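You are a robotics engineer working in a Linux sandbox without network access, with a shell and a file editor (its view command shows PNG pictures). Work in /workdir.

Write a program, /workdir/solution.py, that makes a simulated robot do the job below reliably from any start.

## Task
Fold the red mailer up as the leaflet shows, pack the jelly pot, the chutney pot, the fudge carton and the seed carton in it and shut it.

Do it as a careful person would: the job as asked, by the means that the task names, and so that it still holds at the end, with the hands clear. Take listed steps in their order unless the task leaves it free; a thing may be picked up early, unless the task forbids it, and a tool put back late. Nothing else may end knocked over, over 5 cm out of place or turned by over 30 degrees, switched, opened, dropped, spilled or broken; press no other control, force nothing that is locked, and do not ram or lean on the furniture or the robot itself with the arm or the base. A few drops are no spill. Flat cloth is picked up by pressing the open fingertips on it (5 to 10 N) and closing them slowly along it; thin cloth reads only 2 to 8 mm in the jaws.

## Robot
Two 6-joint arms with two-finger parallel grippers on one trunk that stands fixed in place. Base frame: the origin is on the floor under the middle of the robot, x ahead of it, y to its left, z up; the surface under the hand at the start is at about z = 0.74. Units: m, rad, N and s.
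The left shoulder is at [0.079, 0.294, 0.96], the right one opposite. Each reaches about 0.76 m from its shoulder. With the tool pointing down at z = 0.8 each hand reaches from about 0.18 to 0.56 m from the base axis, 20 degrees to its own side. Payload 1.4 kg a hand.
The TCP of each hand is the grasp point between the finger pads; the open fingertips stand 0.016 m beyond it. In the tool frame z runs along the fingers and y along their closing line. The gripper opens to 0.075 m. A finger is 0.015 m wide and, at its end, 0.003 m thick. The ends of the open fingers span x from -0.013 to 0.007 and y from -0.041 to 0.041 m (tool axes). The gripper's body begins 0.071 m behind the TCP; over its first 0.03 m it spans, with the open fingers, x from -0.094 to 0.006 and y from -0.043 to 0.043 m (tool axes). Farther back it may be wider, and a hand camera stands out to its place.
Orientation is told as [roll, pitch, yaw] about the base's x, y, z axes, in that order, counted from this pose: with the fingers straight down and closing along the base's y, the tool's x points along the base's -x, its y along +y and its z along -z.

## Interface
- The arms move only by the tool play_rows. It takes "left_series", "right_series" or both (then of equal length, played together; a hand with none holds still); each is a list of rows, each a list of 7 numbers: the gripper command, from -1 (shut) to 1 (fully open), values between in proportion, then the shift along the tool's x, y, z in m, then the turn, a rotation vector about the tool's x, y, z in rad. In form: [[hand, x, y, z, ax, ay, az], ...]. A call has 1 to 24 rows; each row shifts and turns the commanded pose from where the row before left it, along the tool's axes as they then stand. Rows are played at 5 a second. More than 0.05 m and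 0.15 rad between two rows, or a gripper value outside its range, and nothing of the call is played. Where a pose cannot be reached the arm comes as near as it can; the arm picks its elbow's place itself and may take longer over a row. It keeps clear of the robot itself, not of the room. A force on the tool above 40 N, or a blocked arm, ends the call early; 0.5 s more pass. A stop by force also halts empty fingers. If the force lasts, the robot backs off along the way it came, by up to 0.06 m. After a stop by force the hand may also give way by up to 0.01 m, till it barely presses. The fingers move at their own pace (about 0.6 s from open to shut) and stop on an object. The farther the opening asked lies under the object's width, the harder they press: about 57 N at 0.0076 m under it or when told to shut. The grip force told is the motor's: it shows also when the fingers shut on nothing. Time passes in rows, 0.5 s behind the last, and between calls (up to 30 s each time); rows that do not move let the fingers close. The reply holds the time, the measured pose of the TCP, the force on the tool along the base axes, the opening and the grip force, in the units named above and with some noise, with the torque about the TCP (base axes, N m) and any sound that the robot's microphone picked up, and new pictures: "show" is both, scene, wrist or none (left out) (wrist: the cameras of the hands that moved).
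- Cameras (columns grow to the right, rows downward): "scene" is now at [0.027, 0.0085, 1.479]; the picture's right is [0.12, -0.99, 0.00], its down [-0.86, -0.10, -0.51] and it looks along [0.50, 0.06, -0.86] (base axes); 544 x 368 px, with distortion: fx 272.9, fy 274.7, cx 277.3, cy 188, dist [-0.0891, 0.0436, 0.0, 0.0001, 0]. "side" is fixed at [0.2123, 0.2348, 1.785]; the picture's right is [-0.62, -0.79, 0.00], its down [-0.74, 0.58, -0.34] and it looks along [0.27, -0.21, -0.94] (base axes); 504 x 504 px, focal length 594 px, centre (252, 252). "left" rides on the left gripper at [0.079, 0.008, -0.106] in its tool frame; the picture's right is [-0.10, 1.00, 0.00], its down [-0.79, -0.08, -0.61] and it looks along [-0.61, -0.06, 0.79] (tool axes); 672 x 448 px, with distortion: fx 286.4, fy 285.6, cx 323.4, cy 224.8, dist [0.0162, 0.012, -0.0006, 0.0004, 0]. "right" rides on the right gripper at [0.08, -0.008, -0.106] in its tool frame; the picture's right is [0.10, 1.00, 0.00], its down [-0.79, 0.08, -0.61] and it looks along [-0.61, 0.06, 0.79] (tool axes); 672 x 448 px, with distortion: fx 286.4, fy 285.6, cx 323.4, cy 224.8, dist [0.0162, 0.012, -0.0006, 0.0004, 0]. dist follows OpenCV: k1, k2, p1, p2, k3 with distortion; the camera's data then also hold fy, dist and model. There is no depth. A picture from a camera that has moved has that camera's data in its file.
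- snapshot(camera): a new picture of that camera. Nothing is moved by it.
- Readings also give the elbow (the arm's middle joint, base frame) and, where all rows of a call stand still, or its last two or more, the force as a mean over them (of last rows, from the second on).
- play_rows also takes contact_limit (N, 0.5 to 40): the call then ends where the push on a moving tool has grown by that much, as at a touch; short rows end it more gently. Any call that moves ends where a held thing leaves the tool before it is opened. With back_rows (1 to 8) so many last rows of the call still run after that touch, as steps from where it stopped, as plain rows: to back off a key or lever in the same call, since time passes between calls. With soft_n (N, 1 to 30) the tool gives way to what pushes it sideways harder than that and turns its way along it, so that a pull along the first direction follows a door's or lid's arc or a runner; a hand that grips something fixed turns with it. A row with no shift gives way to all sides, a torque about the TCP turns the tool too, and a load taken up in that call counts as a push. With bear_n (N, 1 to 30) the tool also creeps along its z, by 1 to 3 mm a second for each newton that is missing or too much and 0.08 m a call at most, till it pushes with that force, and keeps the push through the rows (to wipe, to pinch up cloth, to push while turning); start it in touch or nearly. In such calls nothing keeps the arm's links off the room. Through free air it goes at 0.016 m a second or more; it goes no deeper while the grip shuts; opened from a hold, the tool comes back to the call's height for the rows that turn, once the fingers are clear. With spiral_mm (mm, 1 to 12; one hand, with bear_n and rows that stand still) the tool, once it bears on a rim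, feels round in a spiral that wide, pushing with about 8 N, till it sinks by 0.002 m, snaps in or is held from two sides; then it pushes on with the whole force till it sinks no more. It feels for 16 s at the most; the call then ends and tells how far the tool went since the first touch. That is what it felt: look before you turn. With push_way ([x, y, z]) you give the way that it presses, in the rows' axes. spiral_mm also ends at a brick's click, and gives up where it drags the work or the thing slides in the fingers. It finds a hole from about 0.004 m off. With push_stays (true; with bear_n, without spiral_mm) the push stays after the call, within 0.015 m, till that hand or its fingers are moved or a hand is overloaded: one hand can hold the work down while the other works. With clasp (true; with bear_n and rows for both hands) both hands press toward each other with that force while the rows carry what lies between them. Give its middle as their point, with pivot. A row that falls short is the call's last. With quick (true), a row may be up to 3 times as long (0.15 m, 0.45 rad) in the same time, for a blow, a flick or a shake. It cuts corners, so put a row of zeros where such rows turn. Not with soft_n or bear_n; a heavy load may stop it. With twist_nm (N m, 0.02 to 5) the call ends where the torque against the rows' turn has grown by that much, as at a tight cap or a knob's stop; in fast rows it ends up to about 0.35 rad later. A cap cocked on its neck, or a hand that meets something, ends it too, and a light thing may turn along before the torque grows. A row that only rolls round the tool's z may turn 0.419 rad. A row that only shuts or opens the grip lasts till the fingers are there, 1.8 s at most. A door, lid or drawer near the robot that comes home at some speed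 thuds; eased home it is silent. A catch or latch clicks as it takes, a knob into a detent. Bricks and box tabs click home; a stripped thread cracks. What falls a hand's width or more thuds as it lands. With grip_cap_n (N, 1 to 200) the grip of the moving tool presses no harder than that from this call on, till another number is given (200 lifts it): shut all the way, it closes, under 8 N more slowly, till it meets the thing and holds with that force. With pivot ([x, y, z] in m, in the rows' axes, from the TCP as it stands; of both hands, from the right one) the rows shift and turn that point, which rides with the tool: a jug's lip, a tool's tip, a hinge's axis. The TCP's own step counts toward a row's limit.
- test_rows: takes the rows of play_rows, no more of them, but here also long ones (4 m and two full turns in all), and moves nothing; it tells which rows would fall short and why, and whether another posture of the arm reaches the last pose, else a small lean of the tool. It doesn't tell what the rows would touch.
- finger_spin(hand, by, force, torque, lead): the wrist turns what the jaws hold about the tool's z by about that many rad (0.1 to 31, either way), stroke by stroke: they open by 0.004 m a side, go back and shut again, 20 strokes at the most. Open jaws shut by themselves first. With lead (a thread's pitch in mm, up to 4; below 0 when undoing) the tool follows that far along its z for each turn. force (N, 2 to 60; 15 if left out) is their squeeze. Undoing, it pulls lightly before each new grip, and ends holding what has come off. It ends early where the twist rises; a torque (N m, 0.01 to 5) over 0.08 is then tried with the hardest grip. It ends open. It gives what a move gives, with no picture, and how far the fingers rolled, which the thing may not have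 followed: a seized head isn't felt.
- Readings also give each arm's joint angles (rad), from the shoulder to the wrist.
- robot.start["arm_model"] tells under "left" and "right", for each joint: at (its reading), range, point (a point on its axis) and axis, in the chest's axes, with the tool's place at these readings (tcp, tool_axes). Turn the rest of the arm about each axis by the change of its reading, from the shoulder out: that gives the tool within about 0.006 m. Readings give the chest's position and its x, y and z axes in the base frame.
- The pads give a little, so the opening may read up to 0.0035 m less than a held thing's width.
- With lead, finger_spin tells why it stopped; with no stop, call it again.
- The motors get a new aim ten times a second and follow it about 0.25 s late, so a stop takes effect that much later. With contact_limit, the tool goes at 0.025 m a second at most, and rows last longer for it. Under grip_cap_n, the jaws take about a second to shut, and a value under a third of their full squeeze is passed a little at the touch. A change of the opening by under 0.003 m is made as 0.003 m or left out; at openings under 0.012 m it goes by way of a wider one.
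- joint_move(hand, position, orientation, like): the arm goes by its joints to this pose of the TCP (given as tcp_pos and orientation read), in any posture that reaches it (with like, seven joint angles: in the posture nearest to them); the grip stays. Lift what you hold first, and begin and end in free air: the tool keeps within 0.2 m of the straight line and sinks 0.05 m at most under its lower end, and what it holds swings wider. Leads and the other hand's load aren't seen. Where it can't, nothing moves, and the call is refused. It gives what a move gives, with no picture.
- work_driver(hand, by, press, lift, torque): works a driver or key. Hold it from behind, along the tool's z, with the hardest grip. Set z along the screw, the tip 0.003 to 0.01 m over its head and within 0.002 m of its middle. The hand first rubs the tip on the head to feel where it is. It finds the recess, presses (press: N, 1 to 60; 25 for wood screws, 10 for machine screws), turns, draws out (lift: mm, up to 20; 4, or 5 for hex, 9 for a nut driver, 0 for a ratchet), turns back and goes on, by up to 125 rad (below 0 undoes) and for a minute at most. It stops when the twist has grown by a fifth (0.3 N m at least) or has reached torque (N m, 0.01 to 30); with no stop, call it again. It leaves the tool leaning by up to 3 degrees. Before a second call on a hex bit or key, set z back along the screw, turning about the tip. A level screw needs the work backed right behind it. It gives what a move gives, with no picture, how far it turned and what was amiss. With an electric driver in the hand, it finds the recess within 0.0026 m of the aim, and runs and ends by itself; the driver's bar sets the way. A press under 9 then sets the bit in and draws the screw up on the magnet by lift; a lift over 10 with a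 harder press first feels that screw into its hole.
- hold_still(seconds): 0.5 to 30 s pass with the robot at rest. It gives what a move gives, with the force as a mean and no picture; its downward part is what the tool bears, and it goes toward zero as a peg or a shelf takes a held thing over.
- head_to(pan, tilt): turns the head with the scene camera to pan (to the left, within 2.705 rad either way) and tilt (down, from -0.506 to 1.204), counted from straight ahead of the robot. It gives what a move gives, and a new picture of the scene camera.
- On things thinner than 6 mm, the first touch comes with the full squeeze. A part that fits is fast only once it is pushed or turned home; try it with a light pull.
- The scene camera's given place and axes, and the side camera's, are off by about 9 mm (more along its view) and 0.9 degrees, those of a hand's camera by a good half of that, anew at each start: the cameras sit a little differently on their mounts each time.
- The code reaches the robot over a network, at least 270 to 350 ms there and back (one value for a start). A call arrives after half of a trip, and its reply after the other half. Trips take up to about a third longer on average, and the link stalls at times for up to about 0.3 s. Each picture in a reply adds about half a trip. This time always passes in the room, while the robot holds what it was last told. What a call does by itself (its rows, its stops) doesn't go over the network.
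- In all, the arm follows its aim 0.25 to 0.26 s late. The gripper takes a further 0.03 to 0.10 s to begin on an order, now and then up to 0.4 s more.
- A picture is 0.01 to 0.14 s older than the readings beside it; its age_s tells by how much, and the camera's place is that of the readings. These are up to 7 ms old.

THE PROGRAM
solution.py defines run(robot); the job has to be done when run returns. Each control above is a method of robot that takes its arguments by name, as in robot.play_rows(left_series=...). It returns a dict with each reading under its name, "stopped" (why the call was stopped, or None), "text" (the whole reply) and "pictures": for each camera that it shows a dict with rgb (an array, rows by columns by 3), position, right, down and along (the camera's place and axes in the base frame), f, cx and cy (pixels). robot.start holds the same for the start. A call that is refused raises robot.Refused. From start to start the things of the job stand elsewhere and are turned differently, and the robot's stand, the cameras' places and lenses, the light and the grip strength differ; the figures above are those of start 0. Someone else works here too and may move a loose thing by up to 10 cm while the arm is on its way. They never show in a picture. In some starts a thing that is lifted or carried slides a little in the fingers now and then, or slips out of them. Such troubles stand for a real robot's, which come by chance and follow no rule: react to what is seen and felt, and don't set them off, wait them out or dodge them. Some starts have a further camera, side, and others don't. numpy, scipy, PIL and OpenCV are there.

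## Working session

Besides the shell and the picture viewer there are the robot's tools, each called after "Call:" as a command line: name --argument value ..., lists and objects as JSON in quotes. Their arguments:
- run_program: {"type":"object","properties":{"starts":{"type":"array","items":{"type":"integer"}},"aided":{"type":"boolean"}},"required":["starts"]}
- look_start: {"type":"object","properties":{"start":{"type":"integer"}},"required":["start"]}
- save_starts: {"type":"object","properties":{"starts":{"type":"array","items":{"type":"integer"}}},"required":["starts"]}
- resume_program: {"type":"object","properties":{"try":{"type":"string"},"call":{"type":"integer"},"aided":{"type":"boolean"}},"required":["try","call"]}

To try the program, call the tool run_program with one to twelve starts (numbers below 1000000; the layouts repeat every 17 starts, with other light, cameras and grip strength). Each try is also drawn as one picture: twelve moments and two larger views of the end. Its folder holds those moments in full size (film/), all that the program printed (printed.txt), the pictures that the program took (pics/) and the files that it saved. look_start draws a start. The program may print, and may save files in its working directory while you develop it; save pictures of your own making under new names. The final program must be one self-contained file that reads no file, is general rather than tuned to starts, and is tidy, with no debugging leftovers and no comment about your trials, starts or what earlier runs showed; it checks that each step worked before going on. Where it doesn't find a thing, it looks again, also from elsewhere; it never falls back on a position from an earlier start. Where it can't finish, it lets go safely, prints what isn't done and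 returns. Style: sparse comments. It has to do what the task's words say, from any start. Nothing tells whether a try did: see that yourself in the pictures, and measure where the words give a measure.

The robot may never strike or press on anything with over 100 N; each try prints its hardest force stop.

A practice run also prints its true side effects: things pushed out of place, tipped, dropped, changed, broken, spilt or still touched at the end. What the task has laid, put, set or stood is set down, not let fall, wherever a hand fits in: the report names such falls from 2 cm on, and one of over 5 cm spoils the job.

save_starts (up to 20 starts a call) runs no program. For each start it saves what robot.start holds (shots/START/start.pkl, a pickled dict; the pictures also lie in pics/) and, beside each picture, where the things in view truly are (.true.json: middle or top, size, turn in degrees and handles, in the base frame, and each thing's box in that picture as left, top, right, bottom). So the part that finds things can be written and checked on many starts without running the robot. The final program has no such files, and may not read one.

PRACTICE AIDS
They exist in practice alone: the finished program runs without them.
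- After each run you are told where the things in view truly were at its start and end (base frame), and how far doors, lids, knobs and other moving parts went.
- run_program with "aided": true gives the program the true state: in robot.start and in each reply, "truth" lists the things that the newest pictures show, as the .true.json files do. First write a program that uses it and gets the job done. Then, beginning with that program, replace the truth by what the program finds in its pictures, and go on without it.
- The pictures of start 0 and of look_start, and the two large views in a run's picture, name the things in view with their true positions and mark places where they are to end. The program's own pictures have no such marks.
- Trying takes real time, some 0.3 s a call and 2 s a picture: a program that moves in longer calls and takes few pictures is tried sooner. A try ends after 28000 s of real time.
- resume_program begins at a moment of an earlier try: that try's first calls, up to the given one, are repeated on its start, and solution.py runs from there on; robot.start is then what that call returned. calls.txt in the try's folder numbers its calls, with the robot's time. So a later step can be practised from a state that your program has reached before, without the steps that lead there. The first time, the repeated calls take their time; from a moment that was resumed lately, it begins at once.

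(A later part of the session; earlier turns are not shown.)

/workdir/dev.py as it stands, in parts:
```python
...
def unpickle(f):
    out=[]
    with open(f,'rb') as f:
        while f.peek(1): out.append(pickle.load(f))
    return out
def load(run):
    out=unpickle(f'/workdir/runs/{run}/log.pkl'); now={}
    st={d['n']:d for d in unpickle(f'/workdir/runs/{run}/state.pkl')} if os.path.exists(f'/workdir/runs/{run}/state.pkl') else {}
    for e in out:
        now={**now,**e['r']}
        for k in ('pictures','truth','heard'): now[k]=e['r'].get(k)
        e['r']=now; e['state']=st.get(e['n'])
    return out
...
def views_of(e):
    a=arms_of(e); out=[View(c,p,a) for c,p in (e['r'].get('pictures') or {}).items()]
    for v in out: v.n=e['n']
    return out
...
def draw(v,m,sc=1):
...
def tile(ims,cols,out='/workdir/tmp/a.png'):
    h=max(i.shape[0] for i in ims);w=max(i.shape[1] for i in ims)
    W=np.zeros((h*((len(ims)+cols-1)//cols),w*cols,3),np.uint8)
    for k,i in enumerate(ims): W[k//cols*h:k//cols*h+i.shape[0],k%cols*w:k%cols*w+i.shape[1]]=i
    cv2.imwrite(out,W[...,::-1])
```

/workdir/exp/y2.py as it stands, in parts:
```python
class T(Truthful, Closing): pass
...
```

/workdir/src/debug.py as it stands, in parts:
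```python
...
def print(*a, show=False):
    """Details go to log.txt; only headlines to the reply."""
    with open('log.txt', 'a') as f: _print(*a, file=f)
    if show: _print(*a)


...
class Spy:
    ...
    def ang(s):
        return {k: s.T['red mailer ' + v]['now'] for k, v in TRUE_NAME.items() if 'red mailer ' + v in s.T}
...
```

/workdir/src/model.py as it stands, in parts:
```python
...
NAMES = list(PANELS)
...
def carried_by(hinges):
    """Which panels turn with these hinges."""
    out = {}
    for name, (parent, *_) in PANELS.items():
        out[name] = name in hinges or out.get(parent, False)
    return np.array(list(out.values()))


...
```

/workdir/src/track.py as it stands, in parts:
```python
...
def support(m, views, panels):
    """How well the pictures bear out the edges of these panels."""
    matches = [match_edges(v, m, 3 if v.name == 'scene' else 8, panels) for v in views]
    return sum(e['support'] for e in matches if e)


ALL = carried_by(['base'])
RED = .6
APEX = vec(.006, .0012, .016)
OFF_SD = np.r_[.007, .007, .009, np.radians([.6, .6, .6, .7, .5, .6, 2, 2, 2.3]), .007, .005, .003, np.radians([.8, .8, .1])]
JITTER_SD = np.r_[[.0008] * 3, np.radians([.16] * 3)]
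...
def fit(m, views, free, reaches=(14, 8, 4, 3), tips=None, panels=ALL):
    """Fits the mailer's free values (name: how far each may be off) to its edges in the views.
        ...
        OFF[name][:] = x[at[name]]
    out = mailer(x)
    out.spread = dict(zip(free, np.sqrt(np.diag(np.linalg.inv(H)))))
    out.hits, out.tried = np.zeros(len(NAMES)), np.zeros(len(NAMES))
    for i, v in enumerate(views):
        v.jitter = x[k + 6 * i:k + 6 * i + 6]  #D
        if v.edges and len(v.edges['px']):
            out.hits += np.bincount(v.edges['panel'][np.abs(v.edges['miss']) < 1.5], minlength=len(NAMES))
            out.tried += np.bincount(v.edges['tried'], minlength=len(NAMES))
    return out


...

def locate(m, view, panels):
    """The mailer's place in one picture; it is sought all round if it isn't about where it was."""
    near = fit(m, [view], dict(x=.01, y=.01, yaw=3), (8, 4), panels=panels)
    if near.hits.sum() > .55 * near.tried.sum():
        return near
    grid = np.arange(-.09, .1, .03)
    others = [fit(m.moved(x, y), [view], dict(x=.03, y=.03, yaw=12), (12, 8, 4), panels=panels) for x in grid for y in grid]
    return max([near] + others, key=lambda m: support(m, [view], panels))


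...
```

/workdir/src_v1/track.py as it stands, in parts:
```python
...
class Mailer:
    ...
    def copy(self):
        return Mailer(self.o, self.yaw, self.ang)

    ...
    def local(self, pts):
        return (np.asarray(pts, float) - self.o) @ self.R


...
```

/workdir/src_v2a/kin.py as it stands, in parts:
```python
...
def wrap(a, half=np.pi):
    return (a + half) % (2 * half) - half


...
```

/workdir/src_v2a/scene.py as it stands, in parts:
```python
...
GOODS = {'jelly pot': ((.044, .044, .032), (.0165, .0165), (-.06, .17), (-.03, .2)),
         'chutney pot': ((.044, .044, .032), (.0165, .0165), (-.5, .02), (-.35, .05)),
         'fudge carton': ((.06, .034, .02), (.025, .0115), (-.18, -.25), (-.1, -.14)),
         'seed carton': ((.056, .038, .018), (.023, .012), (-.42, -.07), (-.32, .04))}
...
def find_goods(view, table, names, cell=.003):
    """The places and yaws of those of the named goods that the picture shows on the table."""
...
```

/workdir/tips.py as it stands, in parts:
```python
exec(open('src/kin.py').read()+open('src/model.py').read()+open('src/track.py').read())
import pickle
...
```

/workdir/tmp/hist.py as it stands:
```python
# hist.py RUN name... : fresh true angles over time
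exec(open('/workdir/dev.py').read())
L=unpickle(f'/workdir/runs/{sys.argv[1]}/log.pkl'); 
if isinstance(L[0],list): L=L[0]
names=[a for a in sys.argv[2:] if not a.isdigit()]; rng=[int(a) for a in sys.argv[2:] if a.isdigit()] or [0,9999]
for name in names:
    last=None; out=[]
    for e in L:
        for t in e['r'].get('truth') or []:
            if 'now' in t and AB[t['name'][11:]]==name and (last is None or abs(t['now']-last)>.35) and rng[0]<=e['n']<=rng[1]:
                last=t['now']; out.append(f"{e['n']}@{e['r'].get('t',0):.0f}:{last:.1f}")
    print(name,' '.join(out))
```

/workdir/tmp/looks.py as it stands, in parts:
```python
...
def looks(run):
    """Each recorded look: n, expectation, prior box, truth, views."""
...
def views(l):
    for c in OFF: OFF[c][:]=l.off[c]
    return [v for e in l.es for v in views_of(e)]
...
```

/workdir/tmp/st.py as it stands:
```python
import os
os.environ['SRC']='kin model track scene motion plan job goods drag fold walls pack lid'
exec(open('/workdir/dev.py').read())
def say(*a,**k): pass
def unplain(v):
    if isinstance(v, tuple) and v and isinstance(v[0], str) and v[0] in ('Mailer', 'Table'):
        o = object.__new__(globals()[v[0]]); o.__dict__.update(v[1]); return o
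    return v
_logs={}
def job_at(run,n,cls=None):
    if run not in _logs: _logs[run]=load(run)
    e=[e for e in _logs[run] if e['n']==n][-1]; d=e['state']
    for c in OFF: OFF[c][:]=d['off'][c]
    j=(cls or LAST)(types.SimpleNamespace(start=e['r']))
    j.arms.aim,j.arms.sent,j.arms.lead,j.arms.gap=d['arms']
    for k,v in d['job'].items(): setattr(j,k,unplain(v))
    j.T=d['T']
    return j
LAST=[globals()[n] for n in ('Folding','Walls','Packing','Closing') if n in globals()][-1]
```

```bash
cd /workdir && ./lg 062_start12 sideL | head -60; grep -n "^#.* back 1[24]\|^#.* front 1[24]" runs/062_start{2,3,9,12,14}/log.txt | cut -c1-200
```

```text
== sideL@367
#370 righted l[-101 52 97] F[0.3 -2.7 -1.3] g0 r[55 -61 27] F[-0.8 0 -7.7] g2 | M[0 -4 2] y1 t0 | lid=8 wingL=2
 look#375 d[-1 2] y0.3 hit 0.67 
#380 tipped l[-245 -2 7] F[0.3 0.5 -0.4] g0 r[60 -56 39] F[-1.6 0 -2.1] g2 | M[5 3 13] y-1 t5 | front=86 back=81 outerR=3
#382 down l[-207 1 8] F[1 0.3 -0.1] g0 r[58 -57 28] F[-2.3 0.2 -10.7] g2 | M[5 2 2] y-1 t0 | front=89 outerR=1 outerL=8 topL=4 innerL=4
 look#385 d[-1 2] y0.0 hit 0.63 
 look#389 d[-1 3] y-0.2 hit 0.58 
#389 upright l[-122 -5 88] F[1.1 0.3 0.1] g40 | M[1 -3 1] | outerL=86 topL=6 innerL=6
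#390 rolled l[-88 -3 33] F[-0.6 0.1 -3.6] g40 | M[1 -3 1] | bearL=95 outerL=91 topL=72 innerL=63
#391 deep l[-94 -13 5] F[-0.7 -1.2 -0.2] g28 | M[1 -3 1] | fearL=91 bearL=89 outerL=89 topL=69 innerL=93
#392 0 0.028 l[-94 -12 5] F[-0.5 0.1 3.7] g28 | M[1 -3 1] | 
#393 4 0.022 l[-95 -9 6] F[-0.5 -0.2 2.8] g22 | M[1 -3 1] | topL=68 innerL=99
#394 9 0.016 l[-99 -9 7] F[-0.4 0.1 2.1] g16 | M[0 -3 2] | fearL=90 innerL=107
#395 9 0.011 l[-100 -9 7] F[0.2 0.3 1.2] g14 | M[-1 -3 2] | 
#396 4 0 l[-109 -10 8] F[0.7 -0 1.4] g9 | M[-7 -3 2] y0 t1 | topL=70 innerL=110
#397 0 0 l[-109 -10 7] F[-0.6 -0.7 4.9] g8 | M[-7 -3 2] y0 t1 | 
 look#401 d[-17 2] y-0.3 hit 0.30 innerL=66-6 outerL=63+19 fearL=90+6 WRONG
#401 let go l[-103 -5 72] F[-0 0.5 -0.4] g31 |  outerL=63 topL=40 innerL=66
#404 righted l[-102 51 95] F[0.7 -2.3 -0.8] g0 r[56 -59 27] F[-0.2 -0.1 -6.8] g2 | M[-2 -4 3] y2 t2 | front=91 tuck=-1 bearL=88 outerL=50 topL=39 innerL=63
 look#409 d[-1 2] y0.1 hit 0.68 outerL=50+7 
#412 rolled l[-85 -4 47] F[1.2 4.9 -13.6] g40 | M[1 -2 1] y-1 t0 | front=89 fearL=113 bearL=121 outerL=91 topL=37 innerL=79 wingL=0
 >>#413 ['stopped in row 6 (left hand): the force on the tool passed its limit at 40 N (the readings are from after the stop); the commanded pose is now the mea']
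#413 deep l[-101 -15 5] F[0 0 0] g25 | M[2 -1 2] y-1 t0 | fearL=90 bearL=90 topL=55 innerL=118
#414 0 0.028 l[-92 -6 9] F[0.1 0.7 -0 ] g28 | M[2 0 2] y-1 t0 | back=84 outerL=89 topL=51 innerL=109
#415 4 0.022 l[-94 -4 9] F[0.1 0.3 0.1] g22 | M[3 0 2] y-1 t0 | innerL=114
#416 9 0.016 l[-96 -5 9] F[-0.5 -0.1 1.4] g16 | M[3 1 2] y-1 t0 | topL=54 innerL=118
#417 9 0.011 l[-99 -6 10] F[0.9 0.6 -1.3] g13 | M[1 1 2] y-1 t1 | outerL=90 topL=56 innerL=120
#418 4 0 l[-105 -4 11] F[0.3 -0.3 0.3] g9 | M[-3 2 5] y-0 t2 | topL=60
#419 0 0 l[-103 -2 10] F[-0.8 -0.2 1.8] g8 | M[-1 4 5] y-1 t1 | innerL=118
 look#423 d[-1 4] y0.6 hit 0.53 innerL=72-6 
#423 let go l[-100 -14 71] F[-0.2 -0.2 1.9] g30 | M[1 -4 4] y-1 t2 | front=87 outerL=72 topL=33 innerL=72
#425 righted l[-101 46 91] F[0 -2.1 -0.6] g0 r[58 -67 31] F[-0.1 0.6 -8.1] g2 | M[2 -12 5] y0 t2 | front=92 outerL=52 topL=30 innerL=68
 look#430 d[-17 3] y0.4 hit 0.34 outerL=52+17 topL=30+8 WRONG
#433 rolled l[-81 -4 36] F[-2.4 0.6 -2.7] g52 | M[2 3 3] y-1 t1 | front=89 bearL=124 outerL=87 topL=-12 innerL=124
#434 deep l[-76 0 33] F[-0.5 5.1 -15.3] g51 | M[6 8 3] y-2 t1 | wingL=-6
 look#438 d[20 12] y-2.6 hit 0.18 innerL=126-57 outerL=76-8 topL=-7+25 base=12-12 outerR=8-8 WRONG
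#438 let go l[-77 -9 79] F[1.2 -3.3 9.8] g50 | M[0 1 26] y0 t12 | outerR=8 topR=2 bearL=88 outerL=76 topL=-7 wingL=-1
Traceback (most recent call last):
 File "solution.py", line 1883, in stages
 f()
 ~^^
 File "solution.py", line 1915, in <lambda>
 def seq(*fs): return lambda: [f(*a) for f, *a in fs]
 ~^^^^
 File "solution.py", line 1647, in side_wall
 self.seat(hand)
 ~~~~~~~~~^^^^^^
 File "solution.py", line 1627, in seat
 self.hold(hand, vec(s * .083, 0, .0625), slant(s, 55, 0), -V, force=19)
 ~~~~~~~~~^^^^^^^^^^^^^^^^^^^^^^^^^^^^^^^^^^^^^^^^^^^^^^^^^^^^^^^^^^^^^^
 File "solution.py", line 1305, in hold
 self.approach(hand, lambda: self.finger(hand, tip + UP * high, along, camera))
 ~~~~~~~~~~~~~^^^^^^^^^^^^^^^^^^^^^^^^^^^^^^^^^^^^^^^^^^^^^^^^^^^^^^^^^^^^^^^^^
 File "solution.py", line 999, in approach
 self.attempt(there, 'the mailer does not stay in its place')
 ~~~~~~~~~~~~^^^^^^^^^^^^^^^^^^^^^^^^^^^^^^^^^^^^^^^^^^^^^^^^
 File "solution.py", line 979, in attempt
 if not any(act() for _ in range(tries)):
 ~~~^^^^^^^^^^^^^^^^^^^^^^^^^^^^^
 File "solution.py", line 979, in <genexpr>
runs/062_start2/log.txt:44:#182 front 123 [ 22. -40.  38.] l[ 21 -40  43] F[-0.1  3.6 -0.7] g0 | M[0 0 1] y0 t0 | front=116
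runs/062_start2/log.txt:45:#183 front 145 [ 22. -27.  29.] l[ 22 -28  34] F[-0.6  4.  -3.3] g0 | M[0 0 1] y0 t0 | front=136 fearR=-2 fearL=-2
runs/062_start2/log.txt:46:#184 front 145 [ 22. -27.  29.] l[ 22 -27  33] F[-0.7  4.4 -4.3] g0 | M[0 0 1] y0 t0 | fearR=-4 fearL=-4
runs/062_start2/log.txt:65:#229 back 126 [ 0. 31. 52.] r[ 1 28 53] F[-0.5 -1.2 -1.9] g0 | M[-1 -4  1] y3 t0 | back=118
runs/062_start2/log.txt:66:#230 back 148 [ 0. 14. 38.] r[ 1 14 42] F[-0.8 -1.4 -5.4] g0 | M[-1 -4  1] y3 t0 | back=136
runs/062_start2/log.txt:67:#231 back 148 [ 0. 14. 38.] r[ 1 13 41] F[-1.  -1.9 -7.1] g0 | M[-1 -4  1] y3 t0 | bearR=-3 bearL=-3
runs/062_start3/log.txt:54:#210 front 123 [-22. -40.  40.] r[-19 -40  43] F[-0.   5.1 -2.1] g0 | M[3 1 1] y1 t0 | front=116
runs/062_start3/log.txt:55:#211 front 145 [-22. -26.  30.] r[-19 -28  33] F[-0.3  4.5 -4.2] g0 | M[3 1 1] y1 t0 | front=136 fearR=-2 fearL=-2
runs/062_start3/log.txt:56:#212 front 145 [-22. -26.  30.] r[-19 -27  33] F[-0.4  5.1 -5. ] g0 | M[3 1 1] y1 t0 | fearR=-4 fearL=-4
runs/062_start3/log.txt:75:#257 back 126 [ 0. 29. 51.] l[ 0 28 52] F[ 0.3 -2.4 -2.5] g0 | M[ 3 -4  1] y-2 t0 | back=120
runs/062_start3/log.txt:76:#258 back 148 [ 0. 13. 37.] l[ 0 15 42] F[ 0.6 -2.5 -5.7] g0 | M[ 3 -4  1] y-2 t0 | back=136
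runs/062_start3/log.txt:77:#259 back 148 [ 0. 13. 37.] l[ 0 14 40] F[ 0.7 -3.  -6.8] g0 | M[ 3 -4  1] y-2 t0 | back=138 bearR=-4 bearL=-4
runs/062_start9/log.txt:42:#171 front 123 [-22. -40.  39.] r[-23 -40  43] F[ 0.1  4.5 -0.7] g0 | M[2 0 1] y-0 t0 | front=117
runs/062_start9/log.txt:43:#172 front 145 [-22. -26.  29.] r[-23 -28  34] F[ 0.8  5.4 -3.8] g0 | M[2 0 1] y-0 t0 | front=136 fearR=-2 fearL=-2
runs/062_start9/log.txt:44:#173 front 145 [-22. -26.  29.] r[-23 -27  34] F[ 0.9  5.8 -4.8] g0 | M[2 0 1] y-0 t0 | fearR=-5 fearL=-5
runs/062_start9/log.txt:63:#218 back 126 [ 0. 31. 52.] l[ 2 27 53] F[ 0.1 -1.2 -1.8] g0 | M[ 5 -5  1] y-2 t0 | back=120
runs/062_start9/log.txt:64:#219 back 148 [ 0. 14. 38.] l[ 1 14 43] F[ 0.1 -0.8 -2.8] g0 | M[ 5 -5  1] y-2 t0 | back=136 bearR=-2 bearL=-2
runs/062_start9/log.txt:65:#220 back 148 [ 0. 14. 38.] l[ 1 13 42] F[ 0.1 -1.  -3.8] g0 | M[ 5 -5  1] y-2 t0 | bearR=-3 bearL=-3
runs/062_start12/log.txt:46:#175 front 123 [ 22. -40.  39.] l[ 24 -39  41] F[ 0.3  4.1 -0.1] g0 | M[0 1 1] y-0 t0 | front=119
runs/062_start12/log.txt:47:#176 front 145 [ 22. -27.  29.] l[ 24 -29  33] F[-0.   5.4 -3.7] g0 | M[0 1 1] y-0 t0 | front=136 fearR=-2 fearL=-2
runs/062_start12/log.txt:48:#177 front 145 [ 22. -27.  29.] l[ 24 -28  32] F[-0.5  6.3 -4.7] g0 | M[0 1 1] y-0 t0 | front=137 fearR=-5 fearL=-5
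runs/062_start12/log.txt:67:#219 back 126 [ 0. 30. 52.] r[ 0 29 53] F[ 0.2 -1.9 -3.2] g0 | M[-2 -2  1] y2 t0 | back=119
runs/062_start12/log.txt:68:#220 back 148 [ 0. 13. 38.] r[ 1 16 42] F[-0.  -2.1 -6.7] g0 | M[-2 -2  1] y2 t0 | back=136 bearR=-2 bearL=-2
runs/062_start12/log.txt:69:#221 back 148 [ 0. 13. 38.] r[ 1 15 41] F[-0.2 -2.4 -7.6] g0 | M[-2 -2  1] y2 t0 | back=138 bearR=-4 bearL=-4
runs/062_start14/log.txt:46:#189 front 123 [-22. -41.  36.] r[-23 -42  36] F[ 0.4  5.9 -1.8] g0 | M[0 1 1] y-0 t0 | front=116
runs/062_start14/log.txt:47:#190 front 145 [-22. -27.  26.] r[-23 -31  28] F[ 0.7  7.2 -5.1] g0 | M[0 1 1] y-0 t0 | front=136 fearR=-3 fearL=-3
runs/062_start14/log.txt:48:#191 front 145 [-22. -27.  26.] r[-23 -30  28] F[ 1.   8.3 -5.7] g0 | M[0 1 1] y-0 t0 | front=138 fearR=-7 fearL=-7
runs/062_start14/log.txt:67:#235 back 126 [ 0. 30. 52.] l[-1 31 54] F[-0.6 -3.4 -5.5] g0 | M[ 0 -6  1] y-2 t0 | back=114
runs/062_start14/log.txt:68:#236 back 148 [ 0. 13. 38.] l[-1 14 42] F[-0.6 -2.2 -7.2] g0 | M[ 0 -6  1] y-2 t0 | back=135
runs/062_start14/log.txt:69:#237 back 148 [ 0. 13. 38.] l[-1 14 41] F[-0.4 -2.4 -7.6] g0 | M[ 0 -6  1] y-2 t0 | bearR=-2 bearL=-2
```

```bash
cd /workdir && ./lg 062_start0 ends | sed -n 28,75p; python3 tmp/hist.py 062_start12 outerL topL innerL bearL fearL 396 414; cat > tmp/stops.py <<'E'
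exec(open('/workdir/dev.py').read())
for run in sys.argv[1:]:
    for e in unpickle(f'/workdir/runs/{run}/log.pkl'):
        if e['r'].get('stopped'): print(run,e['n'],repr(e['r']['stopped'])[:300])
E
python3 tmp/stops.py 062_start{0,2,3,5,9,12,14}
```

```text
 look#219 d[0 -1] y0.6 hit 0.69 
 look#223 d[0 -1] y0.6 hit 0.64 
#225 hold r[0 6 2] F[-0.3 0.3 -15.3] g0 | M[0 1 1] y-1 t0 | 
 look#228 d[-1 0] y0.8 hit 0.53 
 >>#229 ['stopped in row 6 (right hand): the force on the tool passed its limit at 40 N (the readings are from after the stop); the commanded pose is now the me']
#229 back 45 [0 127 61] l[0 157 97] F[0 0 0] g0 | M[0 -7 1] y-1 t0 | back=36 tuck=-1
#230 back 62 [0 106 78] l[9 100 94] F[-0.4 -5 -4.3] g0 | M[-1 -59 2] y-3 t0 | back=34 lid=18 tuck=1
#231 back 78 [0 83 88] l[8 89 99] F[-0.6 -11.1 -8.8] g0 | M[-1 -60 2] y-3 t0 | lid=23 tuck=-8
#232 back 92 [0 62 92] l[-4 58 84] F[-0.4 -0.9 1.3] g0 | M[-1 -59 1] y-3 t0 | back=50 lid=14 tuck=0
#233 back 104 [0 43 90] l[-2 43 82] F[-0.4 -0.8 1.8] g0 | M[-1 -59 1] y-3 t0 | back=58
#234 back 104 [0 43 90] l[-3 43 82] F[-0.3 0.3 3.7] g0 | M[-1 -59 1] y-3 t0 | 
 look#240 d[17 -1] y-0.5 hit 0.20 back=34-12 WRONG
#245 block l[-11 189 50] F[0.1 -0.5 1.8] g0 r[-15 -54 33] F[-0.1 -0.4 -12.3] g0 | M[-33 -44 1] y1 t0 | front=145 back=32 lid=10 fearR=-16 fearL=-16
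#246 back 55 [0 96 46] l[0 91 47] F[-0.2 -0.4 1.6] g0 | M[-34 -46 1] y1 t0 | front=148 back=38 fearR=-26 fearL=-26
#247 back 72 [0 82 55] l[1 76 59] F[-0.2 -1.2 0.5] g0 | M[-34 -47 1] y2 t0 | back=43 lid=13 fearR=-30 fearL=-30
#248 back 89 [0 65 59] l[4 67 62] F[-0.6 -3.8 -2 ] g0 | M[-34 -50 1] y1 t0 | front=151 lid=15 fearR=-36 fearL=-36
#249 back 106 [0 48 59] l[-1 48 51] F[-1.2 -0.2 0.6] g0 | M[-34 -55 1] y-1 t0 | front=154 back=53 lid=17 fearR=-47 fearL=-47
#250 back 126 [0 29 51] l[5 26 56] F[-1.5 -0.4 -1.3] g0 | M[-35 -58 1] y-1 t0 | front=160 back=66 lid=22 fearR=-64 fearL=-64
#251 back 148 [0 12 36] l[7 16 56] F[-1.9 -2.9 -7.9] g0 | M[-35 -59 1] y-1 t0 | back=75 lid=24 fearR=-73 wingR=3 fearL=-73
#252 back 148 [0 12 36] l[9 12 55] F[-2.5 -3.3 -9.1] g0 | M[-35 -59 1] y-1 t0 | back=79 lid=20
 look#258 d[65 31] y2.0 hit 0.09 back=40-20 front=153-72 fearL=-55+55 fearR=-55+54 WRONG
#258 back l[49 261 71] F[-0.1 0.3 2.2] g0 r[18 -3 28] F[0.3 -2.2 8.1] g0 |  front=153 back=40 lid=10 fearR=-55 wingR=1 fearL=-55
 look#263 d[3 -1] y0.4 hit 0.62 
 look#267 d[2 -0] y0.0 hit 0.47 front=96+58 fearL=-42-12 fearR=-42-13 WRONG
#271 hold r[-3 7 4] F[0.3 1 -17.9] g0 | M[-2 0 1] | front=96 fearR=-42 fearL=-42
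 look#274 d[4 -0] y0.2 hit 0.59 
#275 back 45 [0 125 63] l[2 126 54] F[-0.5 0.4 1.7] g0 | M[-4 0 1] | back=45
#276 back 62 [0 104 80] l[-2 102 74] F[-0.3 0.3 2.7] g0 | M[-4 0 1] | back=58
#277 back 78 [0 81 89] l[2 78 92] F[-0.5 -0.7 1.6] g0 | M[-4 0 1] | back=74 lid=12
#278 back 92 [0 59 92] l[-1 60 88] F[-0.6 -0.2 1.7] g0 | M[-4 0 1] | back=85
#279 back 104 [0 40 90] l[0 41 87] F[-0.6 0 1.7] g0 | M[-4 0 1] | back=97
#280 back 104 [0 40 90] l[-1 40 89] F[-0.4 -0.4 1.7] g0 | M[-4 0 1] | 
 look#286 d[4 -0] y0.4 hit 0.61 
#290 block l[3 128 51] F[-0.7 0.5 1.3] g0 r[-18 -68 4] F[0 -0 -5.4] g0 | M[-4 0 1] | back=51 lid=11
#291 back 55 [0 95 47] l[2 96 37] F[-0.2 -0.6 1 ] g0 | M[-4 0 1] | 
#292 back 72 [0 81 56] l[-1 78 54] F[-0.3 -0.6 1.6] g0 | M[-5 -5 7] y-0 t6 | back=56
#293 back 89 [0 64 60] l[2 55 69] F[-0.4 -0.5 1.2] g0 | M[-4 -8 21] y-1 t18 | back=62
#294 back 106 [0 47 58] l[-1 55 44] F[-0.6 -1.1 1.6] g0 | M[-4 -7 16] y-1 t14 | back=64
#295 back 126 [0 28 51] l[-2 50 36] F[-0.7 -2.5 2 ] g0 | M[-4 -7 17] y-1 t15 | back=75 fearR=-40
#296 back 148 [0 12 36] l[-9 58 19] F[-0.5 -0.4 12.5] g0 | M[-5 -6 12] y-1 t10 | back=88
#297 back 148 [0 12 36] l[-7 52 16] F[-0.5 -2.9 14.4] g0 | M[-6 -6 7] y-0 t5 | back=94 lid=12
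 look#303 d[3 -1] y0.6 hit 0.60 
#303 back l[-1 141 70] F[-0.6 0.5 1.4] g0 r[-12 -113 44] F[-0.3 -1.3 0.9] g0 | M[-3 1 2] y-1 t0 | back=51 lid=10
#309 block l[0 160 41] F[-0.7 0.4 1.7] g0 r[-27 -66 3] F[0.6 1.6 -7.7] g0 | M[-3 1 2] y-1 t0 | 
#310 back 55 [0 96 47] l[1 96 37] F[-0.3 0 1.1] g0 | M[-3 1 2] y-1 t0 | 
#311 back 72 [0 81 56] l[0 78 52] F[-0.3 -0.6 1.8] g0 | M[-5 -4 7] y-3 t5 | back=58
#312 back 89 [0 64 60] l[1 56 68] F[-0.3 -0.4 1.2] g0 | M[-6 -6 21] y-4 t18 | back=62
#313 back 106 [0 47 58] l[0 55 45] F[-0.7 -1.1 1.6] g0 | M[-6 -6 18] y-4 t16 | 
outerL 396@743:89.9 398@747:63.1 403@766:49.7 411@782:79.5 412@785:91.2 413@787:90.0 414@788:88.8
topL 396@743:70.0 397@744:71.3 398@747:40.4 403@766:38.6 412@785:37.1 413@787:54.8 414@788:51.0
innerL 396@743:110.1 397@744:108.9 398@747:66.0 403@766:63.3 412@785:78.9 413@787:117.5 414@788:108.6
bearL 396@743:89.5 398@747:87.9 412@785:120.7 413@787:89.6
fearL 396@743:89.6 412@785:113.2 413@787:89.6
062_start0 229 'stopped in row 6 (right hand): the force on the tool passed its limit at 40 N (the readings are from after the stop); the commanded pose is now the measured one'
062_start2 435 'stopped in row 9 (left hand): the held thing left the tool; the commanded pose is now the measured one'
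062_start2 437 'stopped in row 6 (left hand): the force on the tool passed its limit at 40 N (the readings are from after the stop); the commanded pose is now the measured one'
062_start3 68 'stopped in row 3 (right hand): the held thing left the tool; the commanded pose is now the measured one'
062_start5 133 'stopped in row 4 (right hand): the force on the tool passed its limit at 40 N (the readings are from after the stop); the commanded pose is now the measured one'
062_start9 382 'stopped in row 3 (left hand): the force on the tool passed its limit at 40 N (the readings are from after the stop); the commanded pose is now the measured one'
062_start12 95 'stopped in row 4 (left hand): the force on the tool passed its limit at 40 N (the readings are from after the stop); the commanded pose is now the measured one'
062_start12 413 'stopped in row 6 (left hand): the force on the tool passed its limit at 40 N (the readings are from after the stop); the commanded pose is now the measured one'
062_start14 412 'stopped in row 2 (left hand): the held thing left the tool; the commanded pose is now the measured one'
062_start14 430 'stopped in row 9 (left hand): the held thing left the tool; the commanded pose is now the measured one'
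062_start14 453 'stopped in row 11 (left hand): the held thing left the tool; the commanded pose is now the measured one'
```

```bash
cd /workdir && grep -h "reach\|blocked" runs/06[12]_*/log.txt | cut -c1-200 | sed 's/#[0-9]*//' | sort | uniq -c | sort -rn | head; grep -h "look#" runs/062_start12/log.txt | sed -n 10,30p; python3 tmp/looks.py 062_start12 234 157
```

```text
  look#193 d[-1 -1] y0.5 hit 0.60  
  look#199 d[-2 -3] y0.7 hit 0.52  
  look#211 d[1 -3] y0.9 hit 0.65  
  look#227 d[1 -4] y0.2 hit 0.70  
  look#234 d[-24 -2] y-0.0 hit 0.36  WRONG
  look#246 d[-1 1] y0.1 hit 0.77  
  look#251 d[-2 2] y0.2 hit 0.74  
  look#256 d[-4 1] y0.5 hit 0.66  
  look#271 d[-1 3] y0.7 hit 0.65  
  look#287 d[-4 1] y0.5 hit 0.69  
  look#305 d[-1 2] y0.6 hit 0.59  
  look#312 d[-2 2] y0.9 hit 0.75  
  look#319 d[-1 2] y0.6 hit 0.68  
  look#334 d[-2 2] y0.2 hit 0.46  
  look#349 d[-1 2] y0.3 hit 0.68  
  look#366 d[-1 1] y0.7 hit 0.68  
  look#375 d[-1 2] y0.3 hit 0.67  
  look#385 d[-1 2] y0.0 hit 0.63  
  look#389 d[-1 3] y-0.2 hit 0.58  
  look#401 d[-17 2] y-0.3 hit 0.30 innerL=66-6 outerL=63+19 fearL=90+6 WRONG
  look#409 d[-1 2] y0.1 hit 0.68 outerL=50+7 
```

View /workdir/tmp/a.png

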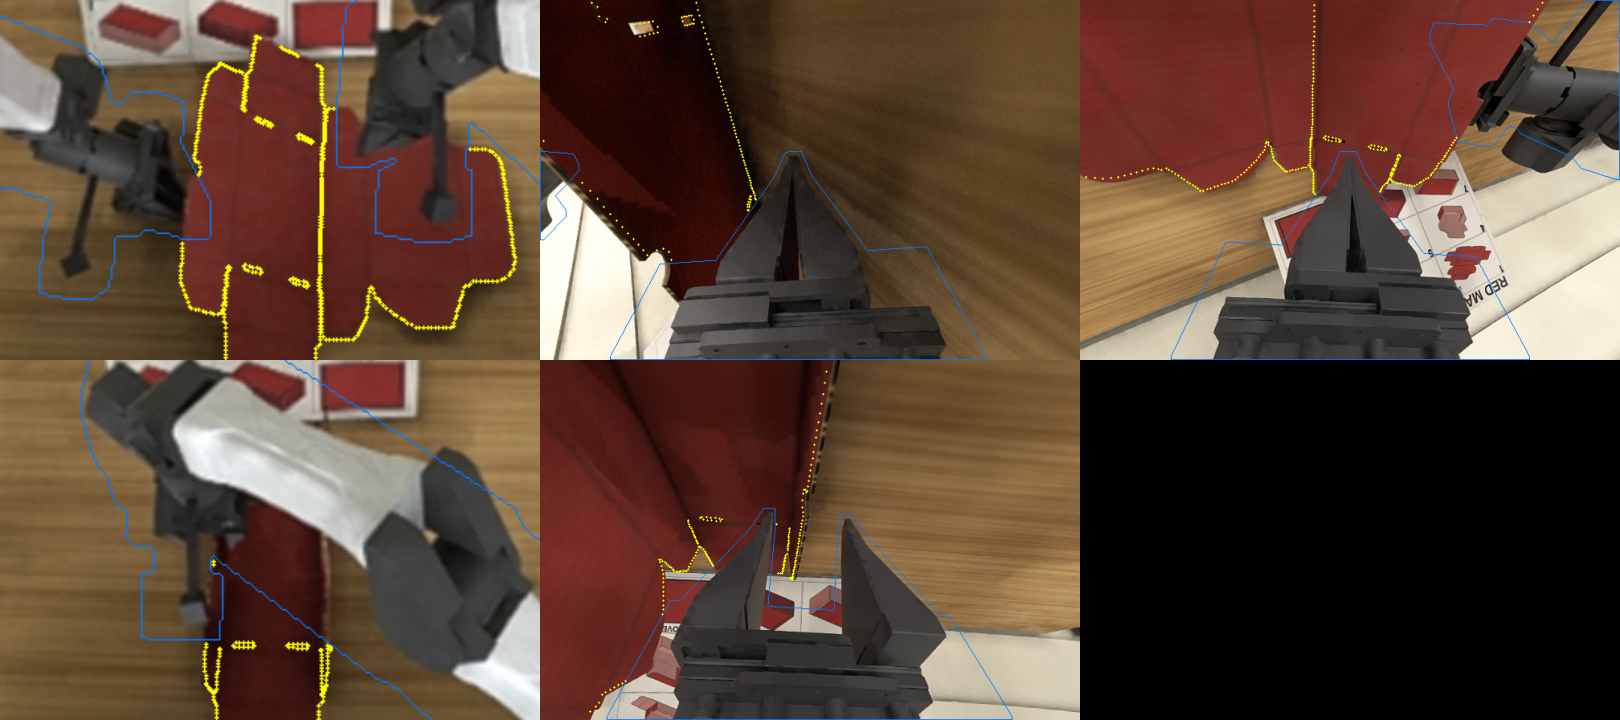

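```bash
cd /workdir && cp -r src src_v2b && python3 - <<'E'
import re
s=open('src/track.py').read()
i=s.index('def locate(m, view, panels):')
s=s[:i]+'''def adjust(m, views, before, expected):
    """Seeks the hinges that were worked on between where they stood and where they should stand, then fits all."""
    moved = carried_by(expected)
    if expected:
        m = max((m.moved(**{n: f * (before[n] - a) for n, a in expected.items()}) for f in np.arange(0, 1.01, .1)),
                key=lambda m: support(m, views, moved))
    for name in expected:
        panels, low, high = carried_by([name]), *sorted((before[name], expected[name]))
        turns = np.arange(low - 15, high + 20, 2 if panels.sum() > 3 else 4) - m.ang[name]
        m = max((m.moved(**{name: t}) for t in turns),
                key=lambda m: support(m, views, panels) - .03 * abs(m.ang[name] - expected[name]))
    free = {name: 5 if name in expected or abs(a) > 3 else .7 for name, a in m.ang.items()}
    m = fit(m, views, dict(x=.01, y=.01, yaw=3, **free), (9, 5, 3))
    m.support = support(m, views, ALL)
    return m


def track(m, views, guesses):
    """The mailer as the views show it, from how it was and from guesses of what its hinges stand at now.
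    It is sought all round if it isn't about where it was."""
    def placed(angles, shift=(0, 0), loose=1):
        moved = carried_by(angles)
        guess = Mailer(m.o, m.yaw, {**m.ang, **angles}).moved(*shift)
        return fit(guess, views[:1], dict(x=.01 * loose, y=.01 * loose, yaw=4 * loose), (12, 8, 4)[loose == 1:],
                   panels=ALL if moved.sum() > 8 else ~moved)

    found = [adjust(placed(angles), views, m.ang, angles) for angles in guesses]
    if max(f.share for f in found) < SURE:
        grid = np.arange(-.09, .1, .03)
        for angles in guesses:
            others = [placed(angles, (x, y), 3) for x in grid for y in grid]
            others.sort(key=lambda o: -support(o, views[:1], ALL))
            others = [o for k, o in enumerate(others) if all(np.linalg.norm(o.o - p.o) > .006 for p in others[:k])]
            found += [adjust(o, views, m.ang, angles) for o in others[:3]]
    return max(found, key=lambda f: f.support - 150 * np.linalg.norm(f.o - m.o))
'''
s=s.replace("RED = .6\n","RED = .6\nSURE = .5\n")
s=s.replace('''            out.tried += np.bincount(v.edges['tried'], minlength=len(NAMES))
''','''            out.tried += np.bincount(v.edges['tried'], minlength=len(NAMES))
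    out.share = out.hits.sum() / max(out.tried.sum(), 100)
''')
open('src/track.py','w').write(s)
E
cat > tmp/tr.py <<'E'
__name__='x'
exec(open('/workdir/tmp/looks.py').read())
def fresh(l):
    return {AB[t['name'][11:]] for e in l.es for t in e['r'].get('truth') or [] if 'now' in t}
def guesses_of(l):
    if l.free==dict(base=15): return [dict(base=b) for b in (0,34)]
    g=[l.free,*l.others]
    return [{k:(dict(outer=58,top=38,inner=66)[k[:-1]] if a in (44,29,68) and k[:-1] in ('outer','top','inner') else a) for k,a in d.items()} for d in g]
def evaluate(run,only=None,verbose=False):
    n=0
    for l in looks(run):
        if only and l.n not in only: continue
        V_=views(l); prior=l.prior
        t=time.time(); m=track(prior,V_,guesses_of(l)); t=time.time()-t; T=l.truth; fr=fresh(l)|{'base'}; n+=1
        d=T.local(m.o)*1e3; bad={k:m.ang[k]-T.ang[k] for k in fr if abs(m.ang[k]-T.ang[k])>6}
        if only or verbose or bad or np.abs(d).max()>5 or m.share<.45:
            print(run[4:],l.n,f'{len(V_)}v {t:.1f}s d[{d[0]:.0f} {d[1]:.0f}] y{wrap(m.yaw-T.yaw,180):.1f} share {m.share:.2f} sup {m.support:.0f}',' '.join(f'{k}:{a:.0f}' for k,a in l.free.items()),'|',' '.join(f"{k}={T.ang[k]:.0f}{e:+.0f}" for k,e in bad.items()),flush=True)
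    print(run,n,'looks')
    return m,V_
if len(sys.argv)>1:
    only=[int(a) for a in sys.argv[2:]]
    m,V_=evaluate(sys.argv[1],only)
    if only: tile([draw(v,m,2 if v.name=='scene' else 1)[100:548,200:872] if v.name=='scene' else draw(v,m) for v in V_],2)
E
(for s in 2 3 9; do OMP_NUM_THREADS=1 python3 tmp/tr.py 062_start$s; done > tmp/o1.txt 2>&1 &
for s in 12 14 0; do OMP_NUM_THREADS=1 python3 tmp/tr.py 062_start$s; done > tmp/o2.txt 2>&1; wait); cat tmp/o1.txt tmp/o2.txt
```

```text
start2 314 3v 0.2s d[0 2] y-0.1 share 0.59 sup 94 fearR:87 | bearR=87+7
start2 320 2v 0.1s d[-0 2] y-0.3 share 0.67 sup 46  | bearR=87+7
start2 327 2v 0.2s d[1 2] y0.6 share 0.72 sup 59 front:89 | bearR=87+6
start2 410 3v 0.7s d[-1 3] y0.3 share 0.69 sup 146 outerL:90 topL:75 innerL:105 | innerL=70+15 topL=37-12
start2 432 3v 0.3s d[-1 1] y0.8 share 0.70 sup 105 back:84 | bearL=88+6
start2 447 3v 0.6s d[-0 4] y0.4 share 0.66 sup 145 outerL:90 topL:75 innerL:105 | innerL=75-8 topL=30+7
062_start2 33 looks
start3 438 3v 0.7s d[1 1] y-0.9 share 0.66 sup 132 outerL:90 topL:75 innerL:105 | innerL=66-52 topL=42+48
062_start3 29 looks
start9 332 3v 2.0s d[0 1] y-0.3 share 0.46 sup 33 bearL:54 | bearL=55-10
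start9 402 3v 0.8s d[3 1] y0.2 share 0.64 sup 113 outerL:90 topL:75 innerL:105 | fearL=92+7
start9 436 3v 0.8s d[1 1] y-0.3 share 0.62 sup 132 outerL:90 topL:75 innerL:105 | innerL=109+11 bearL=90-6 outerL=90+9
start9 440 3v 0.1s d[0 0] y-0.6 share 0.59 sup 166  | innerL=109+11 bearL=90-6
start9 450 3v 1.6s d[0 -0] y-0.2 share 0.43 sup 13  | topL=41+27 innerL=64+55 wingL=10-10 outerL=52+43
start9 460 3v 1.5s d[0 0] y-0.4 share 0.39 sup -31  | wingL=30-20
start9 469 3v 2.3s d[-6 0] y-0.3 share 0.31 sup -64 topL:88 innerL:92 | wingL=22+8 outerL=40+9
start9 476 2v 0.1s d[1 0] y-0.8 share 0.50 sup 16  | back=62+18 wingL=22+8
start9 482 2v 1.6s d[-1 4] y-0.4 share 0.61 sup 12  | topL=29+8 outerL=-0+50 bearL=72+16 fearL=79+14
start9 515 3v 0.8s d[1 0] y-0.8 share 0.55 sup 85 outerR:90 topR:75 innerR:105 | innerL=73-9 fearR=90+7
start9 522 3v 0.3s d[2 0] y-0.0 share 0.55 sup 54 back:84 | innerL=72-7
start9 548 3v 0.8s d[1 -1] y0.3 share 0.54 sup 78 outerR:90 topR:75 innerR:105 | topL=20+7 innerL=72-7 topR=0-7
start9 556 3v 0.3s d[-1 1] y-1.0 share 0.51 sup 46 back:84 | innerL=72-8
start9 566 3v 0.2s d[2 0] y-0.6 share 0.63 sup 132 outerR:7 | innerR=0+6 topR=-0-6
start9 570 3v 0.3s d[1 0] y-0.2 share 0.63 sup 155 outerR:84 topR:8 innerR:7 | innerR=0+8 topR=-0-8
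start9 582 3v 0.7s d[0 -0] y0.3 share 0.63 sup 95 outerR:90 topR:75 innerR:105 | topR=-0-6
062_start9 51 looks
start12 168 3v 2.6s d[0 -1] y0.2 share 0.42 sup 23 base:0 front:30 | 
start12 401 3v 0.7s d[1 2] y-0.0 share 0.58 sup 136 outerL:90 topL:75 innerL:105 | fearL=90+6
start12 409 3v 0.3s d[-1 2] y0.1 share 0.69 sup 101 back:84 | outerL=50+7
start12 430 3v 2.0s d[-4 3] y0.4 share 0.50 sup 49 back:84 | topL=30+7 outerL=52+17
start12 438 3v 4.2s d[13 14] y-4.6 share 0.23 sup -47 outerL:90 topL:75 innerL:105 | topL=-7+23 base=12-12 innerL=126-60 outerR=8-8
062_start12 33 looks
start14 305 3v 0.2s d[-1 2] y0.2 share 0.67 sup 113 bearR:87 | bearR=88+7
start14 324 3v 0.2s d[-1 1] y-0.5 share 0.62 sup 95 fearR:87 | bearR=88+10
start14 330 2v 0.1s d[0 1] y-0.3 share 0.76 sup 85  | bearR=88+10
start14 337 2v 0.2s d[2 -0] y0.0 share 0.74 sup 68 front:89 | bearR=88+10
start14 420 3v 0.7s d[-0 2] y-0.2 share 0.62 sup 119 outerL:90 topL:75 innerL:105 | fearL=90+7 outerL=65+21 topL=37-38 innerL=69+50
start14 436 3v 0.6s d[-1 0] y0.1 share 0.71 sup 154 outerL:90 topL:75 innerL:105 | fearL=96-7 topL=21+15 innerL=70-15
start14 444 3v 0.3s d[0 1] y0.5 share 0.72 sup 122 back:84 | topL=21+15 innerL=70-14
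start14 452 3v 4.4s d[12 13] y-2.8 share 0.19 sup -102 outerL:90 topL:75 innerL:105 | fearL=96-6 topL=-13+38 bearL=109-25 innerL=128-71 outerR=9-10 base=11-10
start14 457 3v 1.6s d[42 18] y1.2 share 0.12 sup -206  | outerL=12+67 topL=25-37 bearL=87+22 innerL=155-26 base=22-12
start14 461 3v 1.6s d[16 -5] y-8.7 share 0.19 sup -252  | outerL=20-7
start14 465 3v 1.5s d[8 5] y-4.1 share 0.18 sup -248  | 
062_start14 36 looks
start0 258 3v 2.5s d[5 27] y0.3 share 0.12 sup -125 back:84 lid:8 | lid=10-12 front=153-71 fearR=-55+54 fearL=-55+55 back=40-10
start0 267 3v 1.6s d[2 -0] y0.0 share 0.47 sup 29  | front=96+58 fearR=-42-13 fearL=-42-12
062_start0 19 looks
```

```bash
cd /workdir && python3 - <<'E'
s=open('src/track.py').read()
s=s.replace("    for name in expected:\n        panels, low, high","    for name in [name for name in expected if 'top' not in name]:\n        panels, low, high")
open('src/track.py','w').write(s)
E
./lg 062_start11 room | head -20;  ./lg 062_start5 room | head -50 | cut -c1-160; cat > tmp/g1.py <<'E'
__name__='x'
exec(open('/workdir/tmp/looks.py').read())
run=sys.argv[1]; L=load(run); ims=[]
for e in L:
    if e['call']=='snapshot' and int(sys.argv[2])<=e['n']<=int(sys.argv[3]):
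        j=job_at(run,e['n']); v=views_of(e)[0]
        f=find_goods(v,j.table,list(GOODS))
        print(e['n'],v.name,{k:np.round(a[0][:2],3) for k,a in f.items()}, [ (t['name'],t['centre'][:2]) for t in e['r']['truth'] if t['name'] in GOODS])
        im=v.rgb.copy(); 
        for c in cv2.findContours(v.blind.astype(np.uint8),cv2.RETR_LIST,cv2.CHAIN_APPROX_NONE)[0]: cv2.polylines(im,[c],True,(0,120,255),1)
        ims.append(cv2.resize(im,(540,360),interpolation=cv2.INTER_AREA))
print(j.table.__dict__)
tile(ims[:9],3)
E
python3 tmp/g1.py 062_start11 58 100
```

```text
== room@58
blank 411.0 530.0
Traceback (most recent call last):
 File "solution.py", line 1883, in stages
 f()
 ~^^
 File "solution.py", line 1186, in make_room
 self.find_goods()
 ~~~~~~~~~~~~~~~^^
 File "solution.py", line 1086, in find_goods
 raise Trouble('not to be seen: ' + ', '.join(name for name in names if name not in self.goods))
<run_path>.Trouble: not to be seen: jelly pot, seed carton

cal@1 room@58 FAILED #78 Trouble('not to be seen: jelly pot, seed carton') | wrong [] t 158 real 235 
== room@58
blank 415.0 530.0
seed carton miss 0.1389313 [0.008 -0.008 0 ] 0 351 20
#67 gripped r[331 -99 10] F[-0.3 -0.1 0.9] g38 |  
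#72 down r[289 -182 9] F[1.4 1.3 -5.4] g38 |  
blank 412.0 530.0
seed carton miss 0.14003542 [0.005 -0.008 0 ] -2 334 20
#84 gripped r[291 -181 6] F[-1.3 -1 4.2] g38 |  
#89 down r[286 -185 6] F[0.9 0.8 -2.6] g38 |  
blank 414.0 530.0
seed carton miss 0.14121774 [0.005 -0.008 0 ] 0 332 20
#101 gripped r[285 -185 7] F[-0.1 -0.1 0.3] g38 |  
#106 down r[289 -182 6] F[1.5 1.3 -5.4] g38 |  
blank 419.0 530.0
seed carton miss 0.13803175 [0.004 -0.008 0 ] 0 334 20
#118 gripped r[290 -185 6] F[-0.1 0.6 -0.6] g38 |  
#122 down r[289 -182 6] F[0.6 0.7 -2.7] g38 |  
blank 417.0 530.0
seed carton miss 0.14287606 [0.005 -0.008 0 ] 2 330 20
 >>#133 ['stopped in row 4 (right hand): the force on the tool passed its limit at 40 N (the readings are from after the stop); the commanded pose is now the me
blank 417.0 530.0
seed carton miss 0.13400212 [0.005 -0.008 0 ] 2 330 20
#144 gripped r[290 -181 6] F[0.1 0 -0.2] g38 |  
#149 down r[286 -185 5] F[0.7 0.6 -1.4] g38 |  
blank 416.0 530.0
seed carton miss 0.13635269 [0.005 -0.009 0 ] 2 330 20
#161 gripped r[287 -186 6] F[-0.6 -0.3 2.2] g38 |  
#166 down r[291 -180 6] F[1.3 0.9 -5.2] g38 |  
blank 415.0 530.0
seed carton miss 0.13345292 [0.005 -0.008 0 ] 2 330 20
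#176 gripped r[293 -176 6] F[0.6 0.5 -3.2] g38 |  
#180 down r[288 -185 6] F[0.9 0.9 -3 ] g38 |  
blank 418.0 530.0
seed carton miss 0.13570824 [0.006 -0.009 0 ] 2 330 20
#192 gripped r[285 -187 6] F[-0.3 -0.2 1 ] g38 |  
#197 down r[289 -183 9] F[1.5 1.5 -6 ] g38 |  
blank 417.0 530.0
seed carton miss 0.14089414 [0.005 -0.008 0 ] -2 334 20
#209 gripped r[290 -184 6] F[-0.1 0.1 -0.1] g38 |  
#213 down r[287 -183 5] F[0.8 0.6 -2.3] g38 |  
Traceback (most recent call last):
 File "solution.py", line 1883, in stages
 f()
 ~^^
 File "solution.py", line 1192, in make_room
 raise Trouble('the goods cannot be moved out of the way')
<run_path>.Trouble: the goods cannot be moved out of the way

cal@1 room@58 FAILED #216 Trouble('the goods cannot be moved out of the way') | wrong [] t 358 real 523 
59 scene {'chutney pot': array([0.58, 0.25]), 'fudge carton': array([ 0.35, -0.2 ])} [('jelly pot', [0.248, 0.305]), ('chutney pot', [0.571, 0.255]), ('fudge carton', [0.343, -0.198]), ('seed carton', [0.302, -0.301])]
60 scene {'chutney pot': array([0.58, 0.25]), 'fudge carton': array([ 0.35, -0.2 ])} [('jelly pot', [0.248, 0.305]), ('chutney pot', [0.571, 0.255]), ('fudge carton', [0.343, -0.198]), ('seed carton', [0.302, -0.301])]
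62 left {} [('jelly pot', [0.248, 0.305]), ('chutney pot', [0.571, 0.255]), ('fudge carton', [0.343, -0.198]), ('seed carton', [0.302, -0.301])]
65 right {'fudge carton': array([ 0.35, -0.2 ])} [('jelly pot', [0.248, 0.305]), ('chutney pot', [0.571, 0.255]), ('fudge carton', [0.343, -0.198]), ('seed carton', [0.302, -0.301])]
68 left {'chutney pot': array([0.58, 0.25])} [('jelly pot', [0.248, 0.305]), ('chutney pot', [0.571, 0.255]), ('fudge carton', [0.343, -0.198]), ('seed carton', [0.302, -0.301])]
71 right {} [('jelly pot', [0.248, 0.305]), ('chutney pot', [0.571, 0.255]), ('fudge carton', [0.343, -0.198]), ('seed carton', [0.302, -0.301])]
74 left {} [('jelly pot', [0.248, 0.305]), ('chutney pot', [0.571, 0.255]), ('fudge carton', [0.343, -0.198]), ('seed carton', [0.302, -0.301])]
77 right {'chutney pot': array([0.57, 0.25]), 'fudge carton': array([ 0.35, -0.2 ])} [('jelly pot', [0.248, 0.305]), ('chutney pot', [0.571, 0.255]), ('fudge carton', [0.343, -0.198]), ('seed carton', [0.302, -0.301])]
{'near': np.float64(0.31600000000000017), 'left': np.float64(0.7680000000000013), 'right': np.float64(-0.6719999999999999), 'foot': array([[ 0.63, -0.18],
       [ 0.71,  0.22]])}
```

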